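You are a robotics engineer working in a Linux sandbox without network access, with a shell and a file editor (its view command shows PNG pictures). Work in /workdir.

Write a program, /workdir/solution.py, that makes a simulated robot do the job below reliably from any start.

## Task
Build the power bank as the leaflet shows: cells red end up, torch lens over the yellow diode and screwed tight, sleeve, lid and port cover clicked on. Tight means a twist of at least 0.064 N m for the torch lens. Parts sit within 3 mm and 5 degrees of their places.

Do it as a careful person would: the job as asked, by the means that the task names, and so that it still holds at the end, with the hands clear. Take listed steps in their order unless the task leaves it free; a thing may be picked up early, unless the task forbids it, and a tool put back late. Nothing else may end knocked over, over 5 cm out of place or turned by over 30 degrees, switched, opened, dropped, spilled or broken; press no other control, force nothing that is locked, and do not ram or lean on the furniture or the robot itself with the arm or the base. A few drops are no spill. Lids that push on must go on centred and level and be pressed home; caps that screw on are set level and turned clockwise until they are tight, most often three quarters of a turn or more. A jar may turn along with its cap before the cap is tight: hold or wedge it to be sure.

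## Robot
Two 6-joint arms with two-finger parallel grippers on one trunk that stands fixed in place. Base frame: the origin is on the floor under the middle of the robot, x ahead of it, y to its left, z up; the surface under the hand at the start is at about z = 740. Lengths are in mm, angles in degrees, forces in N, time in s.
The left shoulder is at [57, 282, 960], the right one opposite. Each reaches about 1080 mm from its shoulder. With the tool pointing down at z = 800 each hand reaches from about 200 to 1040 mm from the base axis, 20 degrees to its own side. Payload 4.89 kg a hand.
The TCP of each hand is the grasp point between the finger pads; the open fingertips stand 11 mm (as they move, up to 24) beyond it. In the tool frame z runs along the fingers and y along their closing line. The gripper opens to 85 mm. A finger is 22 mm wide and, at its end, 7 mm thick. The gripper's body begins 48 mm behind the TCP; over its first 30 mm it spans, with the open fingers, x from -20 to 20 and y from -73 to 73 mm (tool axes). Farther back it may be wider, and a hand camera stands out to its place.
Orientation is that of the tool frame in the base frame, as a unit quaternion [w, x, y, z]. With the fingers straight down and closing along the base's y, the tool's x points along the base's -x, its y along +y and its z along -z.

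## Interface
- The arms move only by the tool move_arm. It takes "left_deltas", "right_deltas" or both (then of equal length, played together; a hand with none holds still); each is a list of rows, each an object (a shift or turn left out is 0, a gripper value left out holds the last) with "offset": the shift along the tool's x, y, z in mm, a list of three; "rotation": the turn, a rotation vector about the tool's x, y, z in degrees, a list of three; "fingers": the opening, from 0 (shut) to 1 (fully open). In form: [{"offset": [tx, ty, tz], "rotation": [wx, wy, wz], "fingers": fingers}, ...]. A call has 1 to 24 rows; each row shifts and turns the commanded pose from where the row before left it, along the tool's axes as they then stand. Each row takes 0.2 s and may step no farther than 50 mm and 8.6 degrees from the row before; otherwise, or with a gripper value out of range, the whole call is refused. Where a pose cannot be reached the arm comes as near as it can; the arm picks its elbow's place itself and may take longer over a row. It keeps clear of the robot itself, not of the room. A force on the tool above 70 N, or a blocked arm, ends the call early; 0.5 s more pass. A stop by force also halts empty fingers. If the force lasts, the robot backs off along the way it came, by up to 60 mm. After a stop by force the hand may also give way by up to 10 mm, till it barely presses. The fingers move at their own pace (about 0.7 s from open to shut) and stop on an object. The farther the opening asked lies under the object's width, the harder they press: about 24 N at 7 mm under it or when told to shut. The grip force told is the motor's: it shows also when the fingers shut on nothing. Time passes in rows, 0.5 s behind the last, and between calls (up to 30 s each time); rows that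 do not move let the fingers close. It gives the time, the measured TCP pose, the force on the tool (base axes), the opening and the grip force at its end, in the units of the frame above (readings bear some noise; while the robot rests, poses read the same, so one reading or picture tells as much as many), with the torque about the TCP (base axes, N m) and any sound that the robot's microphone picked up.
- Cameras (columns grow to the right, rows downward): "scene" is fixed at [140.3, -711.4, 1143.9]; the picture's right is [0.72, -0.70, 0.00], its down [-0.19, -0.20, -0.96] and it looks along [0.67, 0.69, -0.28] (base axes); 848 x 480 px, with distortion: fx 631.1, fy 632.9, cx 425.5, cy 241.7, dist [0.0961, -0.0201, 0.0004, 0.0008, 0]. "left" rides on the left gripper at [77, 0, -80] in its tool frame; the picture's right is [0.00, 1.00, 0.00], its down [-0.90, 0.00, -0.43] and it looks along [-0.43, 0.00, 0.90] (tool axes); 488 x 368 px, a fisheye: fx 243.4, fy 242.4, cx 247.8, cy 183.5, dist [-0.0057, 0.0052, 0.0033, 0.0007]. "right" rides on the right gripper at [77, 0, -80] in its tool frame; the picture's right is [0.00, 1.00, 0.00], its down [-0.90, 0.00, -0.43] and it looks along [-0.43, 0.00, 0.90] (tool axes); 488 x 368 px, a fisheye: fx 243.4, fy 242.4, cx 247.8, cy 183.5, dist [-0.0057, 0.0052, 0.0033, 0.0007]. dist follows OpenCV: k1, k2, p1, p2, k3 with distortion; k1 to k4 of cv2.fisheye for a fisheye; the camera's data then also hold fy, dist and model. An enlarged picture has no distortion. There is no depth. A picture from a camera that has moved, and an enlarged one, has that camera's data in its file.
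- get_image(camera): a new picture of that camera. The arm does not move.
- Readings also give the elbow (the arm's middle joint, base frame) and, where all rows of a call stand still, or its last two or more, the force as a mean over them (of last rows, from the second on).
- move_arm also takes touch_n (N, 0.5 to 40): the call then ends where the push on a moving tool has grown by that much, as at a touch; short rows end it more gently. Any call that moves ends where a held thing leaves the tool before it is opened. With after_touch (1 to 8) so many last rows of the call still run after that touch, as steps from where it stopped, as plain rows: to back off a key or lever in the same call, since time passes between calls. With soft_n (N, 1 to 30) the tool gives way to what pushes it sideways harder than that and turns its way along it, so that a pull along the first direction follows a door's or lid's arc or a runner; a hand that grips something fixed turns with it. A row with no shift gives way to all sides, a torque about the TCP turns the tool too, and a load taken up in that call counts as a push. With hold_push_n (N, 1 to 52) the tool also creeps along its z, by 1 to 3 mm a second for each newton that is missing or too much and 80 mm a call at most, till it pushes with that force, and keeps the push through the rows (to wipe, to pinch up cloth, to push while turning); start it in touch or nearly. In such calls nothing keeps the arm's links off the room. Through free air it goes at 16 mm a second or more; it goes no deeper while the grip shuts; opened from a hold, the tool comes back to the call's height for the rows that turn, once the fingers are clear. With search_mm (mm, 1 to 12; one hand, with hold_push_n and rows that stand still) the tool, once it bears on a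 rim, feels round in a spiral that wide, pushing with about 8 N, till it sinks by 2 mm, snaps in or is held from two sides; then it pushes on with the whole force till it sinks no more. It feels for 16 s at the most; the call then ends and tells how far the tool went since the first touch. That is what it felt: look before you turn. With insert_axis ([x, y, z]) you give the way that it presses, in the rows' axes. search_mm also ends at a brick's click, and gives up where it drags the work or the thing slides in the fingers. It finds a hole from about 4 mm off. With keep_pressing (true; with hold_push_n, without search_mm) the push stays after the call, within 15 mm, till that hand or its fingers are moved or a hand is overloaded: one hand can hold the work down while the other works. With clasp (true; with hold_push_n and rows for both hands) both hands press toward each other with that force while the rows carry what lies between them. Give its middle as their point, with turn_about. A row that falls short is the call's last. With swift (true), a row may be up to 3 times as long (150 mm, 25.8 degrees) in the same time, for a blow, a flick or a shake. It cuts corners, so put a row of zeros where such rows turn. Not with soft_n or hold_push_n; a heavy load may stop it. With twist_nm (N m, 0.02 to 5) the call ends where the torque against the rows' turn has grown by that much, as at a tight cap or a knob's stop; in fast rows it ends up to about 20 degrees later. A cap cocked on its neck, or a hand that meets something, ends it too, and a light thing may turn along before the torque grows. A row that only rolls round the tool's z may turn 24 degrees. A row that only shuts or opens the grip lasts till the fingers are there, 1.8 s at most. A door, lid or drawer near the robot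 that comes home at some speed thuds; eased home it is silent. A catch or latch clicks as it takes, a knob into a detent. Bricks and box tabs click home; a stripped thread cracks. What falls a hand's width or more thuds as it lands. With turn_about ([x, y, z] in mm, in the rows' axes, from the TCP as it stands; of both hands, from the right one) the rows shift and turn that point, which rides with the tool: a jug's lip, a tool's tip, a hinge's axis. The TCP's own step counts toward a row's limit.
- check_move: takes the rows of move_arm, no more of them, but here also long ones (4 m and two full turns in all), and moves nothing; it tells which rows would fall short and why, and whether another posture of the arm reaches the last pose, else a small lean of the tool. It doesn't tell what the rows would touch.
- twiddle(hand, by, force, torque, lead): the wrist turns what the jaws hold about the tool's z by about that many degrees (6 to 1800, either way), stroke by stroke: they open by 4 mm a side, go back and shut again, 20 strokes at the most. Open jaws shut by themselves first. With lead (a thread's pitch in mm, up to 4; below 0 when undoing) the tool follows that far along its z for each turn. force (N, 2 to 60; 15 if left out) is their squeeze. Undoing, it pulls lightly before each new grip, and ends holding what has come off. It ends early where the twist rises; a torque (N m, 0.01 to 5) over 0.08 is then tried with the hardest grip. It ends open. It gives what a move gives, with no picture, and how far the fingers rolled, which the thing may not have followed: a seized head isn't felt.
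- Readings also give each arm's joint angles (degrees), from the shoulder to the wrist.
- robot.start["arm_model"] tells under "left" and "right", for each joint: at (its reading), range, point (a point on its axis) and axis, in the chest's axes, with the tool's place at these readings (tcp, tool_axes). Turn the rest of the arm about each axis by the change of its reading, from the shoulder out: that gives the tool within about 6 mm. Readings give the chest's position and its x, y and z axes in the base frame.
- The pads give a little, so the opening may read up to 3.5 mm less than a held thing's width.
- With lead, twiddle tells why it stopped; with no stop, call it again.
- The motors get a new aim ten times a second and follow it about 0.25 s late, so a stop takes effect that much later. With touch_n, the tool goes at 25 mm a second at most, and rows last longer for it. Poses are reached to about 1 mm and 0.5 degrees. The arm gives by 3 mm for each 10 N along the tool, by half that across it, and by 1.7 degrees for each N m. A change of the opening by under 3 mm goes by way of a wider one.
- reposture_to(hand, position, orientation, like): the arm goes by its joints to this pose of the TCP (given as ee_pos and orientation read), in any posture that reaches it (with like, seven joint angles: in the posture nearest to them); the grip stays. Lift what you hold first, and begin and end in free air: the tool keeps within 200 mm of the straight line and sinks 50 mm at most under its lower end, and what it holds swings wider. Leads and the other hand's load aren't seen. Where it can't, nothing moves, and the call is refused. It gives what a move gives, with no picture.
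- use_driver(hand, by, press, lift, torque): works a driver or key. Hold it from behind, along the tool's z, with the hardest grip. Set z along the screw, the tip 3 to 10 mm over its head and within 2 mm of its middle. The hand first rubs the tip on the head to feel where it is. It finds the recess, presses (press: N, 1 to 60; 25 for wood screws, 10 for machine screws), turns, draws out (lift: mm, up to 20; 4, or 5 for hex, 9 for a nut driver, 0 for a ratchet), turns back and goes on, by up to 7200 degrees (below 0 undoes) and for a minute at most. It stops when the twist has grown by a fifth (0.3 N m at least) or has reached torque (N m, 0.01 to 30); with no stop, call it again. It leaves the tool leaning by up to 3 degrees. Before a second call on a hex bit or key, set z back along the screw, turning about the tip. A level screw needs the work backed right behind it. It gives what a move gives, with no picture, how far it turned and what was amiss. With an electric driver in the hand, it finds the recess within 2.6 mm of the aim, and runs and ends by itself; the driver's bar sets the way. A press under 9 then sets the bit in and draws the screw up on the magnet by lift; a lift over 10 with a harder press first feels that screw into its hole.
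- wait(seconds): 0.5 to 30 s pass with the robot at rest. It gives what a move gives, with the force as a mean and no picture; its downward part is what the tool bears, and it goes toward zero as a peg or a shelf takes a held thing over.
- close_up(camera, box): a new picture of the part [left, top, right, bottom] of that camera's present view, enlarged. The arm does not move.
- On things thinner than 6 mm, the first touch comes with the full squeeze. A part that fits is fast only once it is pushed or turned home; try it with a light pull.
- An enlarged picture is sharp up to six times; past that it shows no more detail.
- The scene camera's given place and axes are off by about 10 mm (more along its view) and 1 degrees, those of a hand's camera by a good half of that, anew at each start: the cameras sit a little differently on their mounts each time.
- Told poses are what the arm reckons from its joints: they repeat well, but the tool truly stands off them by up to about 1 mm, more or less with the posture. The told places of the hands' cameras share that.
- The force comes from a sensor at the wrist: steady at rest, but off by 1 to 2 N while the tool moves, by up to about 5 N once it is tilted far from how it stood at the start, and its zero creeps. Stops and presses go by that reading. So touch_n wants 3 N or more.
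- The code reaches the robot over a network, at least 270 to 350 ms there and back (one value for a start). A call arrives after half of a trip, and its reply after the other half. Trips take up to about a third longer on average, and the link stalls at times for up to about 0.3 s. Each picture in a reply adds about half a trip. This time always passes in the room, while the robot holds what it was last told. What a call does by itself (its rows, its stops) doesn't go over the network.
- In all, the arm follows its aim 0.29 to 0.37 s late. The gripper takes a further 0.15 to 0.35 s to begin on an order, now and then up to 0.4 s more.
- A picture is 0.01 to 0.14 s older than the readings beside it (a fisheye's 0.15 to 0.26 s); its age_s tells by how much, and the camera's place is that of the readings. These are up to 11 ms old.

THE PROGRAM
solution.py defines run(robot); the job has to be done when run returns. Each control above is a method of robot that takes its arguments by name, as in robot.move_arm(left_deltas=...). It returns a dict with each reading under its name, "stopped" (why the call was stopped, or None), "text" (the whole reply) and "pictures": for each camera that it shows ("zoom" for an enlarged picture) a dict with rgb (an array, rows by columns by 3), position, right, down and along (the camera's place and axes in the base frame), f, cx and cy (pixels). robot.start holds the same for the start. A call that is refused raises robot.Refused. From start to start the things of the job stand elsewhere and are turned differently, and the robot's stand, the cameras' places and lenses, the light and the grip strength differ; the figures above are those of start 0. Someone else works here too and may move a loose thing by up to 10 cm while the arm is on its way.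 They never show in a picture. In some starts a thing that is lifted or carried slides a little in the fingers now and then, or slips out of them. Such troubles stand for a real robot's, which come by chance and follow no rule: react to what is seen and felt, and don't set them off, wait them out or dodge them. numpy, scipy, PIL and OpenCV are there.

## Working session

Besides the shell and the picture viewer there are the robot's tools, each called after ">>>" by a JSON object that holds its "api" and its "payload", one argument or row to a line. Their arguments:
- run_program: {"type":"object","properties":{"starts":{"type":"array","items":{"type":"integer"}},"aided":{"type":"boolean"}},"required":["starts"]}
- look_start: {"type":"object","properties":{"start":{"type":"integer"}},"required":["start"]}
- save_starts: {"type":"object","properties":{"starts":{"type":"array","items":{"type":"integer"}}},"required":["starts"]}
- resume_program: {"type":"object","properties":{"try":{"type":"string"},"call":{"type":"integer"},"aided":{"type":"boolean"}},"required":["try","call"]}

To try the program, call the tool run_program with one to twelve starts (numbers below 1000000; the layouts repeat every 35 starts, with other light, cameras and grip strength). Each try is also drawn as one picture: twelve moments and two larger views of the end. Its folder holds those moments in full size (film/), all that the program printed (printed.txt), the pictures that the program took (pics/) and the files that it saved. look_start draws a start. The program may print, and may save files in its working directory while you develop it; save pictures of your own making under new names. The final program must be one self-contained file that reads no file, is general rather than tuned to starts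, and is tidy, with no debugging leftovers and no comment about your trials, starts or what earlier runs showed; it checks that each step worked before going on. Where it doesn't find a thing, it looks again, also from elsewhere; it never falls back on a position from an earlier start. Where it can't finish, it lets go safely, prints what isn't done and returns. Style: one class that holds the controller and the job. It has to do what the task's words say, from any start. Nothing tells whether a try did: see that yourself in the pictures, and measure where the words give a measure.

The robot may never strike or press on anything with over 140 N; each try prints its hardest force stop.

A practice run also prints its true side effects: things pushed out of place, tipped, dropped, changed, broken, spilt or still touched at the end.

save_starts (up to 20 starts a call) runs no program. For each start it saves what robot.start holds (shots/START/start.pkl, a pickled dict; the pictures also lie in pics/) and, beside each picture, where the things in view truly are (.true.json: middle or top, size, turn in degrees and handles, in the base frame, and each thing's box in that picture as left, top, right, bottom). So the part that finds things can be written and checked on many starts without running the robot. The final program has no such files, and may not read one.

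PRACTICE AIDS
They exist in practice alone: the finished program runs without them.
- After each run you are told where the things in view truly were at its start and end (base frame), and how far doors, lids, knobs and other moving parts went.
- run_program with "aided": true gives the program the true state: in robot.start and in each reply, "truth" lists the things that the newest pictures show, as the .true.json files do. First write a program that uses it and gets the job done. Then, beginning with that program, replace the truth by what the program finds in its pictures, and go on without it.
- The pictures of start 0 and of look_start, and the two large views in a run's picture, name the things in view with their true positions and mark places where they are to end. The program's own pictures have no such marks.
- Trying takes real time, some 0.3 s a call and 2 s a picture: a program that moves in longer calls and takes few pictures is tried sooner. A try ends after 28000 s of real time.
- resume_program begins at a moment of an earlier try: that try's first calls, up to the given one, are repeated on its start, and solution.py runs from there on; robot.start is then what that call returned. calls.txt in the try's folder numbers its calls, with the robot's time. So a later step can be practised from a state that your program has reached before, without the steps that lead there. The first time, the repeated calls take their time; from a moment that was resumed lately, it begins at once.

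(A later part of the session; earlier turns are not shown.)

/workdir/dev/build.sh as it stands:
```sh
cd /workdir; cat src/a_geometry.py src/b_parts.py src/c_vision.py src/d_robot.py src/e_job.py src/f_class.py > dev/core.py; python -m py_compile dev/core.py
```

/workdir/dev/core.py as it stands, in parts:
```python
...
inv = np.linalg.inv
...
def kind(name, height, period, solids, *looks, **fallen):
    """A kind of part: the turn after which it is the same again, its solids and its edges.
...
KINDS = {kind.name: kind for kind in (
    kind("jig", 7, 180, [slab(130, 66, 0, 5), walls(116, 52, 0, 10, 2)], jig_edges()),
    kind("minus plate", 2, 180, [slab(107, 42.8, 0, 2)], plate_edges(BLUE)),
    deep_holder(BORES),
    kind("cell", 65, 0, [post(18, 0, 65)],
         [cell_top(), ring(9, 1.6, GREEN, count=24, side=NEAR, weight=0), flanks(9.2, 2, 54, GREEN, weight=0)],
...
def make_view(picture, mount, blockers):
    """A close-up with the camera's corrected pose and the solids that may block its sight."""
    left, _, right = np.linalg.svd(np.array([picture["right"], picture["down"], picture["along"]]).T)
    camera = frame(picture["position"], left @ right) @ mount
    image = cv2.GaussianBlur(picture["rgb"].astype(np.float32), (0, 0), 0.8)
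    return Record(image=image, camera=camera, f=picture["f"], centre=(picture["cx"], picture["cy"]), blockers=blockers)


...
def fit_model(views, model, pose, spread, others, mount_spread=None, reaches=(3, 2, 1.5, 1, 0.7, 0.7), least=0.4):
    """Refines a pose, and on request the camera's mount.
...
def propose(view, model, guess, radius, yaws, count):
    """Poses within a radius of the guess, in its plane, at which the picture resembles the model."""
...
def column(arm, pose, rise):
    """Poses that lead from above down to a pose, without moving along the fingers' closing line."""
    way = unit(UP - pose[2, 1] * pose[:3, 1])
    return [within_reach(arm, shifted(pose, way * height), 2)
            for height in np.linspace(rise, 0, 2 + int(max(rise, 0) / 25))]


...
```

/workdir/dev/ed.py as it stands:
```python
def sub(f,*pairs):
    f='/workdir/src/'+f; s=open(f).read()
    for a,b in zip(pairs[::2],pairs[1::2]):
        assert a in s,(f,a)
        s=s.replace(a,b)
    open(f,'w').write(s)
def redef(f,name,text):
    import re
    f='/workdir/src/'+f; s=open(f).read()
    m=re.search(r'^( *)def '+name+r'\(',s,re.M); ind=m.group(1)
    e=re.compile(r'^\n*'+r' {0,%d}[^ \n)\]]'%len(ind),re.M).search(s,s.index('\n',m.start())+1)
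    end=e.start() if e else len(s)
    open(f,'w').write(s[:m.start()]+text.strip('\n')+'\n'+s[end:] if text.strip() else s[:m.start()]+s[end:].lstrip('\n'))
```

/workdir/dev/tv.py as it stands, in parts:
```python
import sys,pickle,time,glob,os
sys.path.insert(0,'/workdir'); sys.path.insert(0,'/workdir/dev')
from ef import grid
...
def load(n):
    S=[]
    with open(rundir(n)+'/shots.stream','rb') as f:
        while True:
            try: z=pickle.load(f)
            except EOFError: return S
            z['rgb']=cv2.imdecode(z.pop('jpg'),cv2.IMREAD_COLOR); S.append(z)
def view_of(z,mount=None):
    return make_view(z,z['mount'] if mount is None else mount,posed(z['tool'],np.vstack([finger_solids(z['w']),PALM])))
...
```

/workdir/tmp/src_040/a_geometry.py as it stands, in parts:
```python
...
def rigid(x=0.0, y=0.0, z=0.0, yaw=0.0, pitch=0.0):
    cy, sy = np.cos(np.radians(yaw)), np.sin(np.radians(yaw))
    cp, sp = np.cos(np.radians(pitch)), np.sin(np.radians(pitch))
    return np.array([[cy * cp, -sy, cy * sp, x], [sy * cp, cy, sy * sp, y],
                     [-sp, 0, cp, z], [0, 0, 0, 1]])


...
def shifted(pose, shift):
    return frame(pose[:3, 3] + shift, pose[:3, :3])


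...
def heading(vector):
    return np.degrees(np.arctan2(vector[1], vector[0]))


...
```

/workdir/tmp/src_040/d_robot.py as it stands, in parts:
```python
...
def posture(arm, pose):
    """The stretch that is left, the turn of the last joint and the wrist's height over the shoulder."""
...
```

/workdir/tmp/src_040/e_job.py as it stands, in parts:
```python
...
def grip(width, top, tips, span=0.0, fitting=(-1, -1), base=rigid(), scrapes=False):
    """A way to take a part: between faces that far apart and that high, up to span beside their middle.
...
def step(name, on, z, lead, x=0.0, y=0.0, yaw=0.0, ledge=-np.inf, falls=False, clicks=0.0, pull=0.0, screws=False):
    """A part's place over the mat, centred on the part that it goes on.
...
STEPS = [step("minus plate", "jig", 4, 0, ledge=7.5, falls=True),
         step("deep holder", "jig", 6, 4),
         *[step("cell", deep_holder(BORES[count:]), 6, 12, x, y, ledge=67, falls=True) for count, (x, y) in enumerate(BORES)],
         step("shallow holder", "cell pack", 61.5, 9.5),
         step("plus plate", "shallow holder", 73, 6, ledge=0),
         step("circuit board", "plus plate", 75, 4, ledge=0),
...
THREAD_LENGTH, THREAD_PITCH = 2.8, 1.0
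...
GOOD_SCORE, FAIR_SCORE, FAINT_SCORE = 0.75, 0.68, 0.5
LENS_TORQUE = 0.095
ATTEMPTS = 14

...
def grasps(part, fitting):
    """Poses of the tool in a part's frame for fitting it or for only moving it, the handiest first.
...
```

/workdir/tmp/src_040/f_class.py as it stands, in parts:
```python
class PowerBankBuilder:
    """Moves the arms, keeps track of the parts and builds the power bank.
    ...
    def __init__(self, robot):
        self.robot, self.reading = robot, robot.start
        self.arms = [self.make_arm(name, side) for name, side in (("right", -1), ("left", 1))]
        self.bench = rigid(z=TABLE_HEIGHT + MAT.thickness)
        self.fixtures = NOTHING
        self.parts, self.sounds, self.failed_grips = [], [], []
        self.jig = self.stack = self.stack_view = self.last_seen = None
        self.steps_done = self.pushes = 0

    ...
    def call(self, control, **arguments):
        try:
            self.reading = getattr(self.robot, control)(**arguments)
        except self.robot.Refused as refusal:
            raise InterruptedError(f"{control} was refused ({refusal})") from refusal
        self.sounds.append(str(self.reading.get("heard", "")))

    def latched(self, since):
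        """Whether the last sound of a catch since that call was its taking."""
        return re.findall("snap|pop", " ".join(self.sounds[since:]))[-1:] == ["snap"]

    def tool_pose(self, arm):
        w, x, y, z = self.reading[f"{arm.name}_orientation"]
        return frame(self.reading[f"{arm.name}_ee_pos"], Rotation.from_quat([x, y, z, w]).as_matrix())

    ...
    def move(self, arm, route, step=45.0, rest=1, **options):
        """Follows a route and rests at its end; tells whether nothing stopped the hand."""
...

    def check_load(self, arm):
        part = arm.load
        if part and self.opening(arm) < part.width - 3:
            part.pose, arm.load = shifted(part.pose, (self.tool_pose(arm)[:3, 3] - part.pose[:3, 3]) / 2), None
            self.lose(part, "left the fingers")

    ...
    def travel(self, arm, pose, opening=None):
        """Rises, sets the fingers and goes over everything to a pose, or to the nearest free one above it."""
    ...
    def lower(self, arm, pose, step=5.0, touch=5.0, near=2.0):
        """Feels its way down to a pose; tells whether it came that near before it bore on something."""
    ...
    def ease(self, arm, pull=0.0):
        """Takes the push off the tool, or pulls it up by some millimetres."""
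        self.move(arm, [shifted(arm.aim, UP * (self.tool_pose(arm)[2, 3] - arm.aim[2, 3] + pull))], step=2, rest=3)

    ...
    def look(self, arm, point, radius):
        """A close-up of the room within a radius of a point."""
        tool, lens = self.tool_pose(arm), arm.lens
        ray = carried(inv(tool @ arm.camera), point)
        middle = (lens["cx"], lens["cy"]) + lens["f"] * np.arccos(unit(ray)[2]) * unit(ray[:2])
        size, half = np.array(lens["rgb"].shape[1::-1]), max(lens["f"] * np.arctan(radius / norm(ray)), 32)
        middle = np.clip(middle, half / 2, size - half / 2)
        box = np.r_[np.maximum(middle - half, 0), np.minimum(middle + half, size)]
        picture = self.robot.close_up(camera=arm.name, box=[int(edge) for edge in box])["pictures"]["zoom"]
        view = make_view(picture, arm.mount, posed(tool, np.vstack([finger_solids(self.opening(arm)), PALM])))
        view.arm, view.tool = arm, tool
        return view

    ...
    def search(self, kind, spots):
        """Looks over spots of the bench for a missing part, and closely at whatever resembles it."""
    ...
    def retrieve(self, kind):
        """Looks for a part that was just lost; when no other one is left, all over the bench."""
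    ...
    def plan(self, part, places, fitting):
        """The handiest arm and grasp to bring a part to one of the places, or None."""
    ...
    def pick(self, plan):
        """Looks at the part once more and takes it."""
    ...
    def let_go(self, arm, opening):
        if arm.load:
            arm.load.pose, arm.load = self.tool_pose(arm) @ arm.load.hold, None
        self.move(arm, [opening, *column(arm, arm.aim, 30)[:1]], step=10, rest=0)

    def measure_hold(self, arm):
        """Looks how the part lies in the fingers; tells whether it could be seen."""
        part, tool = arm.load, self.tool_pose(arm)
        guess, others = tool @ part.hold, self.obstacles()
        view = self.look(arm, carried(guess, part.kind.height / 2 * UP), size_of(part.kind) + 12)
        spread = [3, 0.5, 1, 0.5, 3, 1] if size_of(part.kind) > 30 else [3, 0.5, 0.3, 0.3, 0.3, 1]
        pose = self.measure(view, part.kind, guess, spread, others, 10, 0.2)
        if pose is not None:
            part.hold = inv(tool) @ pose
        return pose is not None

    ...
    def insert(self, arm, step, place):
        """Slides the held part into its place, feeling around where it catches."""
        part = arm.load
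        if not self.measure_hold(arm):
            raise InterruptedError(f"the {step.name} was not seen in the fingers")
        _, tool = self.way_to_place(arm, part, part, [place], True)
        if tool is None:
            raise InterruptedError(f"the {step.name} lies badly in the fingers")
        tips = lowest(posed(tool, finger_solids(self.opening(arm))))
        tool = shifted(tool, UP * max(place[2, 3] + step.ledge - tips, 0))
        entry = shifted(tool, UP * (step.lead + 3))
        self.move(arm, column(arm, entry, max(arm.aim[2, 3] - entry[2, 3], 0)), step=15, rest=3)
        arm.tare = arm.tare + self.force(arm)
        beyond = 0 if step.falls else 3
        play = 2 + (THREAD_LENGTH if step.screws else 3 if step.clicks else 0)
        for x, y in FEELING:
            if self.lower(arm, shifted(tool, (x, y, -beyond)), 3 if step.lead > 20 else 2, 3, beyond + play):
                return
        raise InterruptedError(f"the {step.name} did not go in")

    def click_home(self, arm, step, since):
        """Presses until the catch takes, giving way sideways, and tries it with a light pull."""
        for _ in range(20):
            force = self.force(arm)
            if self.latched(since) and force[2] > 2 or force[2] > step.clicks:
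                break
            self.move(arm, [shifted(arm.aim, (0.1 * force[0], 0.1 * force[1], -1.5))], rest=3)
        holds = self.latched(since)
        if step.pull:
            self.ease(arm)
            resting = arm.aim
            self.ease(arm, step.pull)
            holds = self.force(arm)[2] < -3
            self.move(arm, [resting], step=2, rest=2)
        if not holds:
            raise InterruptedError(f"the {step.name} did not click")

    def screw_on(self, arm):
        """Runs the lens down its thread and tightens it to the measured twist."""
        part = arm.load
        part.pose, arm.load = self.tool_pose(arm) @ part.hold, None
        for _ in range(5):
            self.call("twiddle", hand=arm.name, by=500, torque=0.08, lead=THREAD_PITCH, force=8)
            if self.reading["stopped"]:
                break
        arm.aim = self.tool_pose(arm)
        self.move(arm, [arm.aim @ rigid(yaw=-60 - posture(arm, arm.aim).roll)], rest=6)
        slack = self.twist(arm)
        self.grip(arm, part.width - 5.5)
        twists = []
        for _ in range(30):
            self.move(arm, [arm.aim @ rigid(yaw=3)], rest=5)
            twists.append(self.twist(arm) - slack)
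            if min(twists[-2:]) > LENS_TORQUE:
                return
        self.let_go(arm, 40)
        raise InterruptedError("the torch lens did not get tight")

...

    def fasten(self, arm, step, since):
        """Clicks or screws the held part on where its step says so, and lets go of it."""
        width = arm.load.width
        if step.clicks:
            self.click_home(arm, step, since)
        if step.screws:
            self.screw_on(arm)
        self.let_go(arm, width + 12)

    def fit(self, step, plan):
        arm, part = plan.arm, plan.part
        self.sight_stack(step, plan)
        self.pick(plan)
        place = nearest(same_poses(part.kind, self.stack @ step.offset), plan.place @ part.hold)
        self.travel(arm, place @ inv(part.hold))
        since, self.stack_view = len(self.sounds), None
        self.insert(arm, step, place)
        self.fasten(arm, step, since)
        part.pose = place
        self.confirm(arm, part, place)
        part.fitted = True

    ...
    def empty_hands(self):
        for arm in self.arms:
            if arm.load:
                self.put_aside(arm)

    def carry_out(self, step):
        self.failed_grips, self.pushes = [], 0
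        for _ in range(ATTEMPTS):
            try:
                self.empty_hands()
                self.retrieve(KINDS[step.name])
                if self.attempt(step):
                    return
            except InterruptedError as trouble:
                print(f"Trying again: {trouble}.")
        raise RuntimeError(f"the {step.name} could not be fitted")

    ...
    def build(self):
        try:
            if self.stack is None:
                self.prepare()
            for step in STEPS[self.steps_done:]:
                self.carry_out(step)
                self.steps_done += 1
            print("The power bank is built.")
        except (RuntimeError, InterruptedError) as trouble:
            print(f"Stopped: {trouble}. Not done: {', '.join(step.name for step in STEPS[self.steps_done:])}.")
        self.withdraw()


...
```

```bash
cd /workdir; head -14 runs/047_start17/printed.txt
```

```text
grip 20 snap
grip 0 None
lens None
[0 0 0] 0 [-0.1   0.35  0.06] [0.6, -2.0, 2.5] [0.19, 0.29, 0.03] None
way (1, 0, 0)
[1 0 0] 0 [-0.1   0.45  0.06] [0.3, -1.8, 2.3] [0.19, 0.26, 0.04] None
[2 0 0] 0 [0.8  0.25 0.36] [-1.0, -1.7, 2.1] [0.2, 0.38, 0.04] None
[3 0 0] 0 [2.3  0.15 0.66] [-2.0, -0.9, 4.7] [0.33, 0.45, 0.02] None
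[4 0 0] 0 [2.6  0.25 0.76] [-2.3, -1.6, 4.6] [0.31, 0.43, 0.01] None
[5 0 0] 0 [3.4  0.25 0.76] [-2.5, -0.8, 4.6] [0.36, 0.44, -0.02] None
[6 0 0] 0 [4.6  0.25 0.96] [-2.5, -0.5, 4.3] [0.33, 0.41, -0.03] None
[7 0 0] 0 [5.5  0.25 1.16] [-2.3, -0.6, 4.0] [0.37, 0.41, -0.06] None
[8 0 0] 0 [6.5  0.15 1.36] [-2.5, -0.8, 5.4] [0.37, 0.41, -0.08] None
[9 0 0] 0 [7.7  0.25 1.46] [-2.2, -0.7, 5.2] [0.37, 0.45, -0.08] None
```

```bash
cd /workdir; ls runs/041_start56/states | tr '\n' ' '; echo /workdir/runs/041_start56/states/273.pkl > dev/resume.txt; cat > dev/exp_head.py <<'E'
b.reading=spy.start
arm=b.arms[0]; arm.aim=b.tool_pose(arm); arm.load=None
lens0=arm.aim.copy()
def show(tag=''):
    r=b.reading; print(tag,b.tool_pose(arm)[:3,3]-lens0[:3,3],f"roll {posture(arm,b.tool_pose(arm)).roll:.0f} hd {heading(b.tool_pose(arm)[:3,1]):.0f}",r['right_wrist_force'],r['right_ft_torque'],r['right_grip_width'],r['right_grip_force'],r.get('heard'),r['stopped'] or '',r.get('fingers rolled',''),r.get('strokes',''),f"t{r['time']:.0f}"); return r.get('heard')
def where():
    r=spy.r.get_image(camera='right')
    print([(t['name'],t['centre'],t['yaw'],t['tilt']) for t in (r.get('truth') or []) if t['name'] in ('case sleeve','top lid','torch lens','bottom shell')])
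place=b.stack@STEPS[-3].offset
g=grasps(Record(kind=KINDS['lid'],pose=place),True)[0]
tools=[p@g.tool for p in (place,place@rigid(yaw=180))]
tool=min(tools,key=lambda t:abs(posture(arm,t).roll))
def relatch():
    arm.aim=b.tool_pose(arm); b.let_go(arm,70)
    for depth,most in ((20,-5),(0,-14)):
        b.move(arm,[shifted(tool,35*UP)])
        b.lower(arm,shifted(tool,-depth*UP)); b.grip(arm,0); got=show(f'grip {depth}'); z0=arm.aim.copy()
        for dz in np.arange(-2,most,-2):
            if got: break
            b.move(arm,[shifted(z0,dz*UP)],rest=3); got=b.reading.get('heard')
        show('pressed')
        b.move(arm,[z0],rest=2); b.let_go(arm,70)
        if got: break
E
cat dev/exp_head.py > dev/mode.py; cat >> dev/mode.py <<'E'
show('start')
b.call("twiddle", hand=arm.name, by=120, torque=0.08, lead=THREAD_PITCH, force=8); h=show('tw')
where()
if h: relatch()
where()
E
```

```text
100.pkl 111.pkl 122.pkl 133.pkl 144.pkl 158.pkl 169.pkl 180.pkl 191.pkl 205.pkl 216.pkl 227.pkl 247.pkl 273.pkl 318.pkl 333.pkl 51.pkl 65.pkl 76.pkl 89.pkl 
```

>>> {"api": "resume_program", "payload": {
  "try": "041_start56",
  "call": 284,
  "aided": true
}}

```text
start 56: the program ran to its end; ended at 706 s after 9 calls; force stops 0; side effects: none; picture: runs/048_start56/film.png
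truly, at the start (base frame, mm): minus plate middle [760.0, -200.0, 757.0], turned -90.0 degrees; deep cell holder middle [692.0, -68.0, 762.0], turned -5.0 degrees; battery cell middle [745.0, 255.0, 780.0], turned -90.0 degrees; battery cell middle [745.0, 213.0, 780.0], turned -43.0 degrees; battery cell middle [745.0, 171.0, 780.0], turned 4.0 degrees; battery cell middle [745.0, 129.0, 780.0], turned 51.0 degrees; battery cell middle [745.0, 87.0, 780.0], turned 98.0 degrees; battery cell middle [805.0, 255.0, 780.0], turned 145.0 degrees; battery cell middle [805.0, 213.0, 780.0], turned -168.0 degrees; battery cell middle [805.0, 171.0, 780.0], turned -121.0 degrees; battery cell middle [805.0, 129.0, 780.0], turned -74.0 degrees; battery cell middle [805.0, 87.0, 780.0], turned -27.0 degrees; shallow cell holder middle [842.0, -200.0, 758.0], turned -90.0 degrees; plus plate middle [842.0, -340.0, 757.0], turned -90.0 degrees; circuit board middle [925.0, -200.0, 760.0], turned -90.0 degrees; case sleeve middle [915.0, 240.0, 785.0], turned -90.0 degrees
truly, at the end (base frame, mm): minus plate middle [864.0, -44.0, 753.0], turned -90.0 degrees; deep cell holder middle [864.0, -44.0, 769.0], turned 90.0 degrees; battery cell middle [853.0, -87.0, 786.0], turned -120.0 degrees; battery cell middle [853.0, -44.0, 786.0], turned -26.0 degrees; battery cell middle [853.0, -1.0, 786.0], turned -21.0 degrees; battery cell middle [875.0, -65.0, 786.0], turned 31.0 degrees; battery cell middle [875.0, -22.0, 786.0], turned 90.0 degrees; battery cell middle [853.0, -65.0, 786.0], turned 118.0 degrees; battery cell middle [853.0, -22.0, 786.0], turned -153.0 degrees; battery cell middle [875.0, -87.0, 786.0], turned -156.0 degrees; battery cell middle [875.0, -44.0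, 786.0], turned -112.0 degrees; battery cell middle [875.0, -1.0, 786.0], turned -47.0 degrees; shallow cell holder middle [864.0, -44.0, 819.0], turned -90.0 degrees; plus plate middle [865.0, -44.0, 822.0], turned -90.0 degrees; circuit board middle [864.0, -44.0, 826.0], turned -90.0 degrees; case sleeve middle [865.0, -44.0, 795.0], turned -90.0 degrees
start [0. 0. 0.] roll 0 hd 104 [1.3, -0.9, -0.2] [0.13, 0.01, 0.02] 24.8 37.6 None stopped in row 8 (right hand): the force on the tool changed by as much as was asked; the commanded pose now lies on the row's line, as far along as the tool got   t684
tw [-0.8  0.5  0. ] roll -60 hd 44 [0.4, -0.6, -0.8] [0.12, -0.03, 0.01] 24.8 37.3 pop it has come off its thread and is still held 60.0 1 t688
[('case sleeve', [864.0, -43.0, 795.0], -91.0, 0)]
grip 20 [  0.2  37.6 -35.2] roll 73 hd 180 [-1.8, -3.6, 1.7] [0.1, 0.09, 0.02] 51.6 37.4 snap    t702
pressed [  0.2  37.6 -35.2] roll 73 hd 180 [-1.8, -3.6, 1.7] [0.1, 0.09, 0.02] 51.6 37.4 snap    t702
[('case sleeve', [865.0, -44.0, 795.0], -90.0, 0)]
calls 280 pics 0 real s 28 cpu 1
```

```bash
cd /workdir; cat dev/exp_head.py > dev/mode.py; cat >> dev/mode.py <<'E'
show('start')
b.grip(arm,33); show('open')
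for k in range(5):
    b.call("twiddle", hand=arm.name, by=400, torque=0.04, lead=THREAD_PITCH, force=8); h=show('tw')
    if b.reading['stopped']: break
arm.aim=b.tool_pose(arm)
b.move(arm,[],rest=5); show('rest')
b.grip(arm,19.5); show('grip')
for k in range(14):
    b.move(arm,[arm.aim@rigid(yaw=4)],rest=5); show(k)
where()
E
```

```text
(no output)
```

>>> {"api": "resume_program", "payload": {
  "try": "041_start56",
  "call": 284,
  "aided": true
}}

```text
start 56: the program ran to its end; ended at 814 s after 21 calls; force stops 0; side effects: pb lens is still touched; picture: runs/049_start56/film.png
truly, at the start (base frame, mm): minus plate middle [760.0, -200.0, 757.0], turned -90.0 degrees; deep cell holder middle [692.0, -68.0, 762.0], turned -5.0 degrees; battery cell middle [745.0, 255.0, 780.0], turned -90.0 degrees; battery cell middle [745.0, 213.0, 780.0], turned -43.0 degrees; battery cell middle [745.0, 171.0, 780.0], turned 4.0 degrees; battery cell middle [745.0, 129.0, 780.0], turned 51.0 degrees; battery cell middle [745.0, 87.0, 780.0], turned 98.0 degrees; battery cell middle [805.0, 255.0, 780.0], turned 145.0 degrees; battery cell middle [805.0, 213.0, 780.0], turned -168.0 degrees; battery cell middle [805.0, 171.0, 780.0], turned -121.0 degrees; battery cell middle [805.0, 129.0, 780.0], turned -74.0 degrees; battery cell middle [805.0, 87.0, 780.0], turned -27.0 degrees; shallow cell holder middle [842.0, -200.0, 758.0], turned -90.0 degrees; plus plate middle [842.0, -340.0, 757.0], turned -90.0 degrees; circuit board middle [925.0, -200.0, 760.0], turned -90.0 degrees; case sleeve middle [915.0, 240.0, 785.0], turned -90.0 degrees
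truly, at the end (base frame, mm): case sleeve middle [865.0, -44.0, 795.0], turned -91.0 degrees; top lid middle [865.0, -44.0, 836.0], turned -91.0 degrees; torch lens middle [864.0, -82.0, 847.0], turned -76.0 degrees; port cover middle [925.0, -364.0, 753.0], turned -90.0 degrees; bottom shell middle [865.0, -44.0, 753.0], turned -90.0 degrees; beige job board middle [845.0, -45.0, 772.0], turned -90.0 degrees; power bank leaflet middle [1108.0, -39.0, 873.0], turned -88.0 degrees
start [0. 0. 0.] roll 0 hd 104 [1.3, -0.9, -0.2] [0.13, 0.01, 0.02] 24.8 37.6 None stopped in row 8 (right hand): the force on the tool changed by as much as was asked; the commanded pose now lies on the row's line, as far along as the tool got   t684
open [-0.9  0.8 -0.1] roll 0 hd 104 [-0.3, -1.1, -0.9] [0.17, -0.02, 0.0] 32.8 0.1 None    t685
tw [-0.6  0.  -0.7] roll -40 hd 64 [-0.5, -1.0, -0.8] [0.15, -0.04, 0.0] 37.6 0.0 None  400.0 4 t715
tw [ 0.1 -0.1 -0.8] roll -80 hd 24 [0.3, -1.2, -0.5] [0.21, 0.06, -0.01] 37.6 0.1 None  400.0 4 t746
tw [-0.1 -0.1 -1.3] roll 16 hd 120 [0.6, -0.8, -0.3] [0.14, 0.1, -0.02] 37.6 0.0 None the twist at the wrist rose to the torque asked for 251.0 4 t780
rest [-0.1 -0.1 -1.3] roll 16 hd 120 [0.3, -0.2, -0.1] [0.04, 0.06, -0.01] 37.6 0.0 None    t782
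grip [-0.1 -0.1 -1.3] roll 16 hd 120 [0.5, -0.5, 0.0] [0.09, 0.09, -0.01] 24.8 18.3 None    t784
0 [-0.1 -0.1 -1.3] roll 12 hd 116 [0.2, -1.3, -0.6] [0.21, 0.08, 0.04] 24.8 18.5 None    t786
1 [-0.2 -0.1 -1.3] roll 8 hd 112 [0.2, -0.3, -0.7] [0.07, 0.08, 0.05] 24.8 19.0 None    t788
2 [-0.2 -0.2 -1.3] roll 4 hd 108 [-0.1, -0.8, -0.1] [0.12, 0.0, 0.05] 24.8 18.7 None    t790
3 [-0.3 -0.2 -1.3] roll -0 hd 104 [0.5, -0.2, -0.6] [0.1, 0.16, 0.1] 24.8 18.4 None    t792
4 [-0.3 -0.2 -1.3] roll -4 hd 100 [-0.6, -0.3, -1.1] [0.06, -0.08, 0.09] 24.8 18.7 None    t794
5 [-0.3 -0.2 -1.3] roll -8 hd 96 [0.2, -0.6, -1.1] [0.11, 0.04, 0.06] 24.8 18.1 None    t796
6 [ 0.  -0.2 -1.6] roll -12 hd 92 [0.5, -0.5, -0.2] [0.03, 0.05, 0.03] 24.8 17.4 None    t798
7 [ 0.  -0.2 -1.5] roll -16 hd 88 [0.3, -0.3, -0.8] [0.08, 0.06, 0.15] 24.8 17.4 None    t801
8 [-0.2 -0.1 -1.6] roll -20 hd 84 [-0.3, -0.6, -0.7] [0.14, 0.09, 0.2] 24.8 17.7 None    t803
9 [-0.2 -0.1 -1.5] roll -24 hd 80 [0.4, -0.9, -0.6] [0.13, 0.08, 0.18] 24.8 18.7 None    t805
10 [-0.2 -0.2 -1.5] roll -28 hd 76 [0.6, -1.3, -0.2] [0.2, 0.07, 0.15] 24.8 18.8 None    t807
11 [-0.2 -0.2 -1.5] roll -32 hd 72 [0.0, -0.8, -0.8] [0.15, 0.0, 0.13] 24.8 19.2 None    t809
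12 [-0.1 -0.2 -1.5] roll -36 hd 68 [0.6, -0.4, -0.5] [0.1, 0.1, 0.09] 24.8 18.4 None    t811
13 [-0.1 -0.2 -1.5] roll -40 hd 64 [-0.2, -1.1, -1.1] [0.19, -0.02, 0.07] 24.8 17.7 None    t814
[('case sleeve', [865.0, -44.0, 795.0], -91.0, 0), ('top lid', [865.0, -44.0, 836.0], -91.0, 0), ('torch lens', [864.0, -82.0, 847.0], -76.0, 0), ('bottom shell', [865.0, -44.0, 753.0], -90.0, 0)]
calls 293 pics 0 real s 190 cpu 1
```

```bash
cd /workdir; cat dev/fv.py; grep -n "measure port cover" runs/041_start53/log.txt | cut -c1-200; sed -n '/STEP 18/,$p' runs/041_start53/log.txt | cut -c1-180 | head -60
```

```text
"""python dev/fv.py RUN cols size filter... : draws fits (filter: kind substring or pic numbers)"""
from tv import *
S=load(sys.argv[1]); cols,sz=int(sys.argv[2]),int(sys.argv[3]); ims=[]
B=PowerBankBuilder.__new__(PowerBankBuilder)
for op,n,name,guess,sp,others,a,r in fits(sys.argv[1]):
    if op=='detect' and sp>100 and 'all' not in sys.argv: continue
    names=[x for x in sys.argv[4:] if not x[0].isdigit() and x!='all']; nums=[x for x in sys.argv[4:] if x[0].isdigit()]
    if names and not any(x in name for x in names): continue
    if nums and not any(int(x.split('-')[0])<=n<=int(x.split('-')[-1]) for x in nums): continue
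    pose=(r[0] if r else None) if op=='detect' else r
    v=view_of(S[n]); m=KINDS[name].looks[0]
    f=fit_model([v],m,guess if pose is None else pose,[1,1,.5,.2,.2,.5] if pose is None else [.01]*6,others)
    ims.append(label(draw(v,m,f.pose,S[n]['rgb'],others),f"{n} {name} {'NONE' if pose is None else ''} {f.score:.2f} v{f.visible:.2f}",sz))
grid(ims,cols)
525:    measure port cover [865.08 -26.2  852.73] yaw -3.0 tilt 0.3 d [-0.21 -7.69 -0.1 ] [-0.04 -0.02 -2.34] sc 0.76 
553:    measure port cover [864.97 -25.86 852.99] yaw -2.8 tilt 0.5 d [-0.74 -7.76  0.26] [-0.04 -0.13 -2.01] sc 0.76 
582:    measure port cover [865.75 -18.13 853.4 ] yaw -0.7 tilt 0.2 d [ 0.24 -0.37  0.1 ] [ 0.03  0.02 -0.25] sc 0.85 
590:    measure port cover [865.15 -18.63 841.05] yaw -0.8 tilt 1.5 d [-0.79  0.07 -0.45] [-0.08  1.5  -0.01] sc 1.00 
    ===== STEP 18 port cover at call 298 real 1134
    attempt at call 298
    plan fit port cover [ 945.79 -364.52  747.97] yaw 111.7 tilt 0.0 0.0s None
    plan aside0 port cover [ 945.79 -364.52  747.97] yaw 111.7 tilt 0.0 0.2s right cost 23.1 grasp [-0.   -3.34 29.5 ] tilt 8 open 40 rolls 28 20
299 t824/1137 r rearrange>pick>travel n13 at [943.1, -365.8, 854.6] F [-0.4, -0.3, -0.1] Tz 0.0 w 40.5  
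300 pic#83 right pick>glance>look
    detect port cover ['[ 946.2  -364.06  747.99] yaw 112.0 tilt 0.0 sc 1.00'] 
301 t829/1140 r rearrange>pick>lower n17 at [943.0, -365.6, 778.3] F [-0.1, -0.9, 0.1] Tz 0.02 w 40.5  
    lowered True off [-0.11 -0.29  0.81] [-0.19  0.01  0.18] slack 72
302 t830/1141 r rearrange>pick>grip n1 at [943.1, -365.6, 778.3] F [0.1, -0.6, 0.6] Tz 0.01 w 24.0  
303 t835/1145 r rearrange>put_aside>travel n17 at [626.3, -176.8, 860.1] F [0.4, 0.1, 0.3] Tz 0.0 w 24.0  
304 t840/1149 r rearrange>put_aside>lower n21 at [626.0, -176.6, 778.6] F [-0.3, 0.0, 0.2] Tz 0.0 w 24.0  
    lowered True off [-1.33 -0.62 -0.9 ] [ 0.3  -0.23  0.03] slack 345
305 t843/1151 r rearrange>put_aside>lower n13 at [626.1, -176.2, 770.6] F [0.1, -0.4, 1.1] Tz 0.01 w 24.0 TOUCH 
    lowered True off [-1.23 -0.22  9.1 ] [ 0.19 -0.26  0.04] slack 347
306 t845/1152 r rearrange>put_aside>let_go n4 at [625.6, -176.4, 800.2] F [0.5, -0.3, -0.2] Tz 0.0 w 38.1  
    attempt at call 306
    plan fit port cover [ 630.23 -174.32  740.  ] yaw -60.1 tilt 0.0 0.0s right cost 20.6 grasp [ 0.   0.  28.5] tilt 0 open 28 rolls -71 -18
307 t850/1155 r fit>sight_stack>travel n15 at [860.0, -19.6, 929.0] F [0.4, -0.5, 0.5] Tz 0.0 w 85.1  
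308 pic#84 right fit>sight_stack>look
    measure lid [865.18 -44.84 827.12] yaw -90.8 tilt 0.1 d [-0.05 -0.16 -0.38] [-0.02  0.11 -0.41] sc 1.00 
309 t855/1158 r fit>pick>travel n13 at [629.5, -174.7, 853.9] F [0.6, -0.5, 0.7] Tz 0.01 w 28.4  
310 pic#85 right pick>glance>look
    detect port cover ['[ 630.1  -175.05  738.83] yaw -60.2 tilt 0.1 sc 1.00'] 
311 t861/1162 r fit>pick>lower n21 at [629.9, -175.0, 767.9] F [0.1, -0.8, 0.4] Tz 0.01 w 28.4  
    lowered True off [-0.23  0.1   0.57] [-0.11 -0.05 -0.07] slack 309
312 t863/1164 r fit>pick>grip n1 at [629.9, -175.0, 767.9] F [0.4, -0.9, 0.6] Tz 0.0 w 12.1  
313 t867/1167 r fit>travel n15 at [865.5, -18.4, 881.3] F [-0.3, -1.0, 0.3] Tz 0.01 w 12.1  
314 pic#86 right insert>measure_hold>look
    measure port cover [865.08 -26.2  852.73] yaw -3.0 tilt 0.3 d [-0.21 -7.69 -0.1 ] [-0.04 -0.02 -2.34] sc 0.76 
315 t870/1170 r fit>insert n5 at [864.9, -10.8, 875.5] F [0.1, -0.5, 0.4] Tz -0.01 w 12.1  
316 t872/1172 r fit>insert>lower n6 at [865.2, -10.7, 867.5] F [-0.2, -0.4, 2.5] Tz 0.0 w 12.1  
    lowered True off [-0.33  0.28  0.4 ] [0.27 0.1  0.1 ] slack 10
317 t874/1174 r fit>fasten>click_home n4 at [865.2, -10.8, 867.4] F [0.0, -0.3, 5.0] Tz 0.02 w 12.1  
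318 t876/1177 r fit>fasten>click_home n4 at [865.1, -10.8, 867.1] F [-0.5, -0.5, 8.2] Tz 0.01 w 12.1  
319 t877/1180 r fit>fasten>click_home n4 at [865.2, -10.8, 867.1] F [-0.4, -0.4, 10.0] Tz 0.0 w 12.1  
320 t879/1183 r fit>fasten>click_home n4 at [865.2, -10.8, 867.0] F [-0.2, -0.7, 11.6] Tz 0.01 w 12.1  
    TROUBLE the port cover did not click
321 t882/1186 r empty_hands>put_aside>travel n10 at [630.2, -37.2, 858.4] F [0.1, -0.3, 0.4] Tz 0.0 w 12.1  
322 t887/1189 r empty_hands>put_aside>lower n17 at [630.6, -37.0, 777.9] F [0.0, -0.5, 0.4] Tz 0.0 w 12.1  
    lowered True off [ 0.25 -0.36 -0.7 ] [-0.19  0.09 -0.27] slack 240
323 t890/1191 r empty_hands>put_aside>lower n13 at [629.7, -36.9, 767.8] F [0.0, -0.3, 0.5] Tz 0.01 w 12.1 TOUCH 
    lowered True off [-0.65 -0.26  7.2 ] [-0.19  0.09 -0.27] slack 241
324 t892/1193 r empty_hands>put_aside>let_go n4 at [629.7, -36.8, 797.4] F [0.2, -0.4, 0.1] Tz -0.01 w 26.0  
    attempt at call 324
    plan fit port cover [630.43 -44.32 740.  ] yaw -0.1 tilt 0.0 0.0s right cost 21.0 grasp [ 0.   0.  28.5] tilt 0 open 28 rolls -22 -19
325 t896/1195 r fit>sight_stack>travel n14 at [860.4, -19.7, 930.2] F [-0.1, -0.7, 0.2] Tz 0.01 w 85.1  
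326 pic#87 right fit>sight_stack>look
    measure lid [865.35 -44.78 827.02] yaw -90.9 tilt 0.1 d [-0.07  0.17 -0.48] [-0.08  0.09 -0.14] sc 1.00 
327 t901/1198 r fit>pick>travel n12 at [630.3, -44.3, 853.8] F [-0.1, 0.2, 0.7] Tz 0.0 w 27.9  
328 pic#88 right pick>glance>look
    detect port cover ['[629.17 -37.01 739.99] yaw 2.6 tilt 0.0 sc 1.00'] 
329 t907/1202 r fit>pick>lower n22 at [630.0, -36.8, 768.4] F [0.4, -0.2, 0.8] Tz 0.0 w 27.9  
    lowered True off [ 0.82  0.21 -0.09] [-0.    0.11  0.18] slack 242
330 t909/1204 r fit>pick>grip n1 at [629.9, -36.8, 768.3] F [0.5, 0.2, 0.5] Tz 0.01 w 12.1  
331 t913/1207 r fit>travel n13 at [865.7, -18.0, 881.2] F [0.1, -0.9, -0.1] Tz 0.0 w 12.1  
332 pic#89 right insert>measure_hold>look
    measure port cover [864.97 -25.86 852.99] yaw -2.8 tilt 0.5 d [-0.74 -7.76  0.26] [-0.04 -0.13 -2.01] sc 0.76 
333 t915/1210 r fit>insert n5 at [866.2, -11.1, 875.1] F [0.0, 0.0, 0.3] Tz 0.0 w 12.1  
334 t918/1213 r fit>insert>lower n6 at [866.2, -10.9, 868.4] F [0.2, -0.9, 1.4] Tz 0.01 w 12.1 TOUCH 
```

```bash
cd /workdir; cat > /tmp/e1.py <<'E'
import sys; sys.path.insert(0,'/workdir/dev')
from ed import *
F='f_class.py'
sub(F,'''        self.parts, self.sounds, self.failed_grips = [], [], []
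''','''        self.parts, self.failed_grips = [], []
        self.sounds, self.sounds_settled, self.seats = [], 0, {}
''',
'''        self.sounds.append(str(self.reading.get("heard", "")))

    def latched(self, since):
        """Whether the last sound of a catch since that call was its taking."""
        return re.findall("snap|pop", " ".join(self.sounds[since:]))[-1:] == ["snap"]
''','''        self.listen(self.reading)

    def listen(self, reply):
        """Notes the sounds of catches: a snap as one takes, a pop as one lets go."""
        self.sounds += re.findall("snap|pop", str(reply.get("heard", "")))

    def latched(self, since):
        return self.sounds[since:][-1:] == ["snap"]
''',
'''        picture = self.robot.close_up(camera=arm.name, box=[int(edge) for edge in box])["pictures"]["zoom"]
        view = make_view(picture, arm.mount,''','''        reply = self.robot.close_up(camera=arm.name, box=[int(edge) for edge in box])
        self.listen(reply)
        view = make_view(reply["pictures"]["zoom"], arm.mount,''',
'''        pose = self.measure(view, part.kind, guess, spread, others, 10, 0.2)
''','''        pose = self.measure(view, part.kind, guess, spread, others, 10, 0.2, FAIR_SCORE)
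''',
'''            if self.latched(since) and force[2] > 2''','''            if self.latched(since) and force[2] > 2''')
redef(F,'measure','''
    def measure(self, view, kind, guess, spread, others, radius=6, least=0.4, needed=GOOD_SCORE):
        """The pose of a part that is known to be near the guess, or None if the picture does not show it there."""
        spread = np.multiply(spread, [1, 1, 1, 1, 1, 1 if kind.period else 0.001])
        fits = [fit_model([view], model, pose, spread, others, least=least) for model in kind.looks
                for pose in [guess, *propose(view, model, guess, radius, (-4, 0, 4) if kind.period else (0,), 1)]]
        near = [fit for fit in fits if (abs((inv(guess) @ fit.pose)[:2, 3]) < 5 * spread[:2]).all()]
        best = max(near, key=merit, default=None)
        return best.pose if best and best.score > needed else None
''')
redef(F,'click_home','''
    def click_home(self, arm, step, since):
        """Presses until the catch takes, giving way sideways; tells whether it bears a light pull, or was heard to take."""
        for _ in range(20):
            force = self.force(arm)
            if self.latched(since) and force[2] > 2 or force[2] > step.clicks:
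                break
            self.move(arm, [shifted(arm.aim, (0.1 * force[0], 0.1 * force[1], -1.5))], rest=3)
        if not step.pull:
            return self.latched(since)
        self.ease(arm)
        resting = arm.aim
        self.ease(arm, step.pull)
        holds = self.force(arm)[2] < -3
        self.move(arm, [resting], step=2, rest=2)
        return holds
''')
redef(F,'screw_on','''
    def screw_on(self, arm, since):
        """Runs the lens down its thread and tells whether it came to the measured twist.

        The grip stays light, since a hard one can lever the sleeve out of its catch.
        """
        part = arm.load
        part.pose, arm.load = self.tool_pose(arm) @ part.hold, None
        self.grip(arm, part.width + 8)
        for _ in range(5):
            self.call("twiddle", hand=arm.name, by=500, torque=0.04, lead=THREAD_PITCH, force=8)
            if self.reading["stopped"]:
                break
        arm.aim = self.tool_pose(arm)
        if "pop" in self.sounds[since:]:
            return False
        self.move(arm, [arm.aim @ rigid(yaw=min(posture(arm, arm.aim).roll + 60, 0))], rest=6)
        slack = self.twist(arm)
        self.grip(arm, part.width - 5.5)
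        before = 0.0
        for _ in range(30):
            self.move(arm, [arm.aim @ rigid(yaw=3)], rest=5)
            twist = self.twist(arm) - slack
            if min(before, twist) > LENS_TORQUE or twist > 1.4 * LENS_TORQUE:
                return True
            before = twist
        return False

    def reseat(self, step):
        """Grips a clicked part as it was gripped before and presses it home; tells whether it holds."""
        arm, tool, width = self.seats[step.name]
        self.travel(arm, tool, width + 16)
        if not self.lower(arm, tool):
            return False
        self.zero_force(arm)
        since = len(self.sounds)
        self.grip(arm, 0)
        holds = self.click_home(arm, step, since) or not step.pull
        self.let_go(arm, width + 12)
        return holds

    def secure(self):
        """Goes over the clicked parts for as long as a catch is heard to let go."""
        for _ in range(5):
            since = len(self.sounds)
            if "pop" not in self.sounds[self.sounds_settled:]:
                return
            self.stack_view = None
            if all(self.reseat(step) for step in STEPS[:self.steps_done] if step.clicks):
                self.sounds_settled = since
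        raise RuntimeError("the case does not stay shut")
''')
redef(F,'fasten','''
    def fasten(self, arm, step, since):
        """Clicks or screws the held part on where its step says so, and lets go of it.

        A part whose catch has not been heard at all stays in the hand, to be set in anew.
        """
        width, fast = arm.load.width, True
        if step.clicks:
            fast = self.click_home(arm, step, since)
            self.seats[step.name] = arm, self.tool_pose(arm), width
        if step.screws:
            fast = self.screw_on(arm, since)
        if fast or step.screws or self.sounds[since:]:
            self.let_go(arm, width + 12)
        if not fast:
            raise InterruptedError(f"the {step.name} is not fast yet")
''')
sub(F,'''        self.move(arm, column(arm, entry, max(arm.aim[2, 3] - entry[2, 3], 0)), step=15, rest=3)
        arm.tare = arm.tare + self.force(arm)
''','''        self.zero_force(arm, column(arm, entry, max(arm.aim[2, 3] - entry[2, 3], 0)))
''',
'''    def check_load(self, arm):''','''    def zero_force(self, arm, route=()):
        """Comes to rest in free air and counts forces from there."""
        self.move(arm, route, step=15, rest=3)
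        arm.tare = arm.tare + self.force(arm)

    def check_load(self, arm):''',
'''                self.empty_hands()
                self.retrieve(''','''                self.empty_hands()
                self.secure()
                self.retrieve(''',
'''            print("The power bank is built.")
''','''            self.secure()
            print("The power bank is built.")
''',
'''            print(f"Stopped: {trouble}. Not done: {', '.join(step.name for step in STEPS[self.steps_done:])}.")
''','''            left = [step.name for step in STEPS[self.steps_done:]] or ["the last check of the catches"]
            print(f"Stopped: {trouble}. Not done: {', '.join(left)}.")
''',
'''            self.pick(plan)
            self.fasten(plan.arm, step, len(self.sounds))
''','''            since = len(self.sounds)
            self.pick(plan)
            self.fasten(plan.arm, step, since)
''')
sub('e_job.py','LENS_TORQUE = 0.095\nATTEMPTS = 14','LENS_TORQUE = 0.09\nATTEMPTS = 20')
E
python /tmp/e1.py && sh dev/build.sh && cat > /tmp/t1.py <<'E'
import sys,glob; sys.path.insert(0,'/workdir/dev')
from tv import *
import core
B=PowerBankBuilder.__new__(PowerBankBuilder)
L={}
f0=core.fit_model
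def fl(*a,**k):
    r=f0(*a,**k); L[id(r.pose)]=(r.score,r); return r
core.fit_model=fl
for s in range(50,62):
    run=f'41/{s}'; S=load(run); out=[]
    for op,n,name,guess,sp,others,a,r in fits(run):
        if op!='measure': continue
        hand='measure_hold' in S[n]['who']
        if not hand:
            if r is not None and (abs((inv(guess)@r)[:2,3])>=4*np.array(sp[:2])).any(): print('far',run,n,name,(inv(guess)@r)[:3,3],sp)
            continue
        if name=='cell' and r is not None and abs((inv(guess)@r)[1,3])<1.5: continue
        p=B.measure(view_of(S[n]),KINDS[name],guess,sp,others,10,0.2,0.0)
        out.append(f"{name[:5]} {'old None ' if r is None else ''}"+('None' if p is None else f"{L[id(p)][0]:.2f} y{(inv(guess)@p)[1,3]:.1f}"))
    print(s,' | '.join(out),flush=True)
E
cd dev; OMP_NUM_THREADS=1 python /tmp/t1.py
```

```text
50 minus 1.00 y0.1 | deep  0.92 y0.1 | shall 0.99 y0.1 | plus  0.99 y0.5 | circu 0.96 y0.2 | sleev 0.90 y0.1 | lid 0.91 y-0.2 | torch 0.92 y-0.1 | port  0.85 y0.0
51 minus 0.99 y0.4 | deep  0.85 y0.2 | shall 0.88 y0.4 | plus  1.00 y0.3 | circu 0.83 y0.3 | sleev 0.78 y0.1 | lid 0.88 y0.1 | torch 1.00 y0.3 | port  0.87 y0.1
52 minus 1.00 y-0.2 | deep  0.84 y-0.2 | shall 0.99 y-0.0 | plus  1.00 y-0.3 | circu 0.84 y0.5 | sleev 0.93 y-0.2 | lid 0.94 y0.0 | torch 0.89 y0.0 | port  1.00 y0.1
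53 minus 1.00 y-0.2 | deep  0.90 y-0.7 | shall 0.97 y-0.2 | plus  1.00 y-0.4 | circu 0.95 y0.4 | sleev 0.83 y0.3 | lid 0.91 y0.3 | torch 0.92 y-0.2 | port  0.85 y-0.2 | port  0.85 y-0.2 | port  0.85 y-0.4
54 minus 1.00 y-0.1 | deep  0.88 y-0.1 | shall 0.98 y-0.1 | plus  1.00 y-0.3 | circu 0.84 y0.3 | sleev 0.89 y-0.2 | lid 0.88 y0.1 | torch 0.92 y-0.2 | port  1.00 y-0.2
55 minus 1.00 y0.2 | deep  0.93 y0.3 | shall 0.99 y0.3 | plus  1.00 y-0.1 | circu 0.95 y-0.3 | sleev 0.91 y0.2 | lid 0.97 y0.5 | torch 0.92 y0.3 | port  0.92 y0.4
56 minus 1.00 y-0.5 | deep  0.83 y-0.3 | shall 0.99 y-0.7 | plus  1.00 y-0.3 | circu 0.89 y0.2 | sleev 0.83 y-0.2 | lid 0.90 y0.2 | torch 0.87 y-0.3 | port  0.92 y0.0
57 minus 1.00 y0.4 | deep  0.89 y0.3 | cell old None 0.10 y0.9 | shall 0.95 y0.6 | plus  0.99 y0.7 | circu 0.93 y0.6 | sleev 0.92 y0.2 | lid 0.98 y0.4 | torch 0.86 y0.3 | port  0.92 y0.6
58 minus 1.00 y-0.0 | deep  0.92 y-0.1 | shall 0.97 y0.0 | plus  1.00 y0.2 | circu 0.95 y0.3 | sleev 0.90 y-0.2 | lid 0.93 y-0.2 | torch 0.89 y-0.3 | port  1.00 y0.3
59 minus 1.00 y0.1 | deep  0.85 y0.1 | shall 0.97 y0.1 | plus  1.00 y-0.1 | circu 0.89 y0.3 | sleev 0.83 y-0.0 | lid 0.89 y0.8 | torch 0.84 y0.1 | port  1.00 y0.4
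60 minus 1.00 y-0.5 | deep  0.87 y-0.3 | shall 0.99 y-0.2 | plus  0.99 y-0.5 | circu 0.88 y0.4 | sleev 0.90 y0.1 | lid 0.93 y0.4 | torch 0.92 y-0.4 | port  1.00 y-0.8
61 minus 1.00 y-0.3 | deep  0.89 y-0.1 | shall 0.99 y0.0 | plus  1.00 y0.2 | circu 0.93 y0.2 | sleev 0.84 y-0.4 | lid 0.89 y-0.4 | torch 0.95 y-0.6 | port  0.85 y-0.2
```

```bash
cd /workdir; cat > /tmp/e2.py <<'E'
import sys; sys.path.insert(0,'/workdir/dev')
from ed import *
F='f_class.py'
sub(F,'def screw_on(self, arm, since):','def screw_on(self, arm):',
'''        part = arm.load
        part.pose, arm.load = self.tool_pose(arm) @ part.hold, None
''','''        part, since = arm.load, len(self.sounds)
        part.pose, arm.load = self.tool_pose(arm) @ part.hold, None
''','self.screw_on(arm, since)','self.screw_on(arm)')
E
python /tmp/e2.py; sh dev/build.sh; cat > dev/mode_pops.py <<'E'
import re as _re
m=_re.search(r'start(\d+)',os.getcwd()); N=int(m.group(1)) if m else -1
print('cwd',os.getcwd(),file=spy.log)
if N in (62,65,68) or N<0 and spy.rng.random()<0.3:
    print('(pop test)')
    call0,let0=b.call,b.let_go; cnt={'tw':0,'cover':0,'lens':0}
    def shove(arm):
        arm.aim=b.tool_pose(arm); b.grip(arm,0); z=arm.aim.copy(); n=len(b.sounds)
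        for d in range(1,7):
            b.move(arm,[shifted(z,d*b.bench[:3,1])],rest=3)
            if len(b.sounds)>n: break
        b.move(arm,[z],rest=2); b.grip(arm,33); print('(test shove',b.sounds[n:],')')
    def call(control,**k):
        if control=='twiddle':
            cnt['tw']+=1
            if cnt['tw']==2 and N!=68: shove([a for a in b.arms if a.name==k['hand']][0])
        call0(control,**k)
    def let_go(arm,opening):
        if b.steps_done==17 and opening==37 and N==68 and not cnt['lens']: cnt['lens']=1; shove(arm)
        if b.steps_done==18 and opening==24 and arm.load and not cnt['cover'] and N!=62:
            cnt['cover']=1; z=arm.aim.copy(); n=len(b.sounds); b.ease(arm,2.5); print('(test pull',b.sounds[n:],')')
        let0(arm,opening)
    b.call,b.let_go=call,let_go
    b.save=lambda:None
b.build()
E
cp dev/mode_pops.py dev/mode.py; cp -r src tmp/src_050
```

```text
(no output)
```

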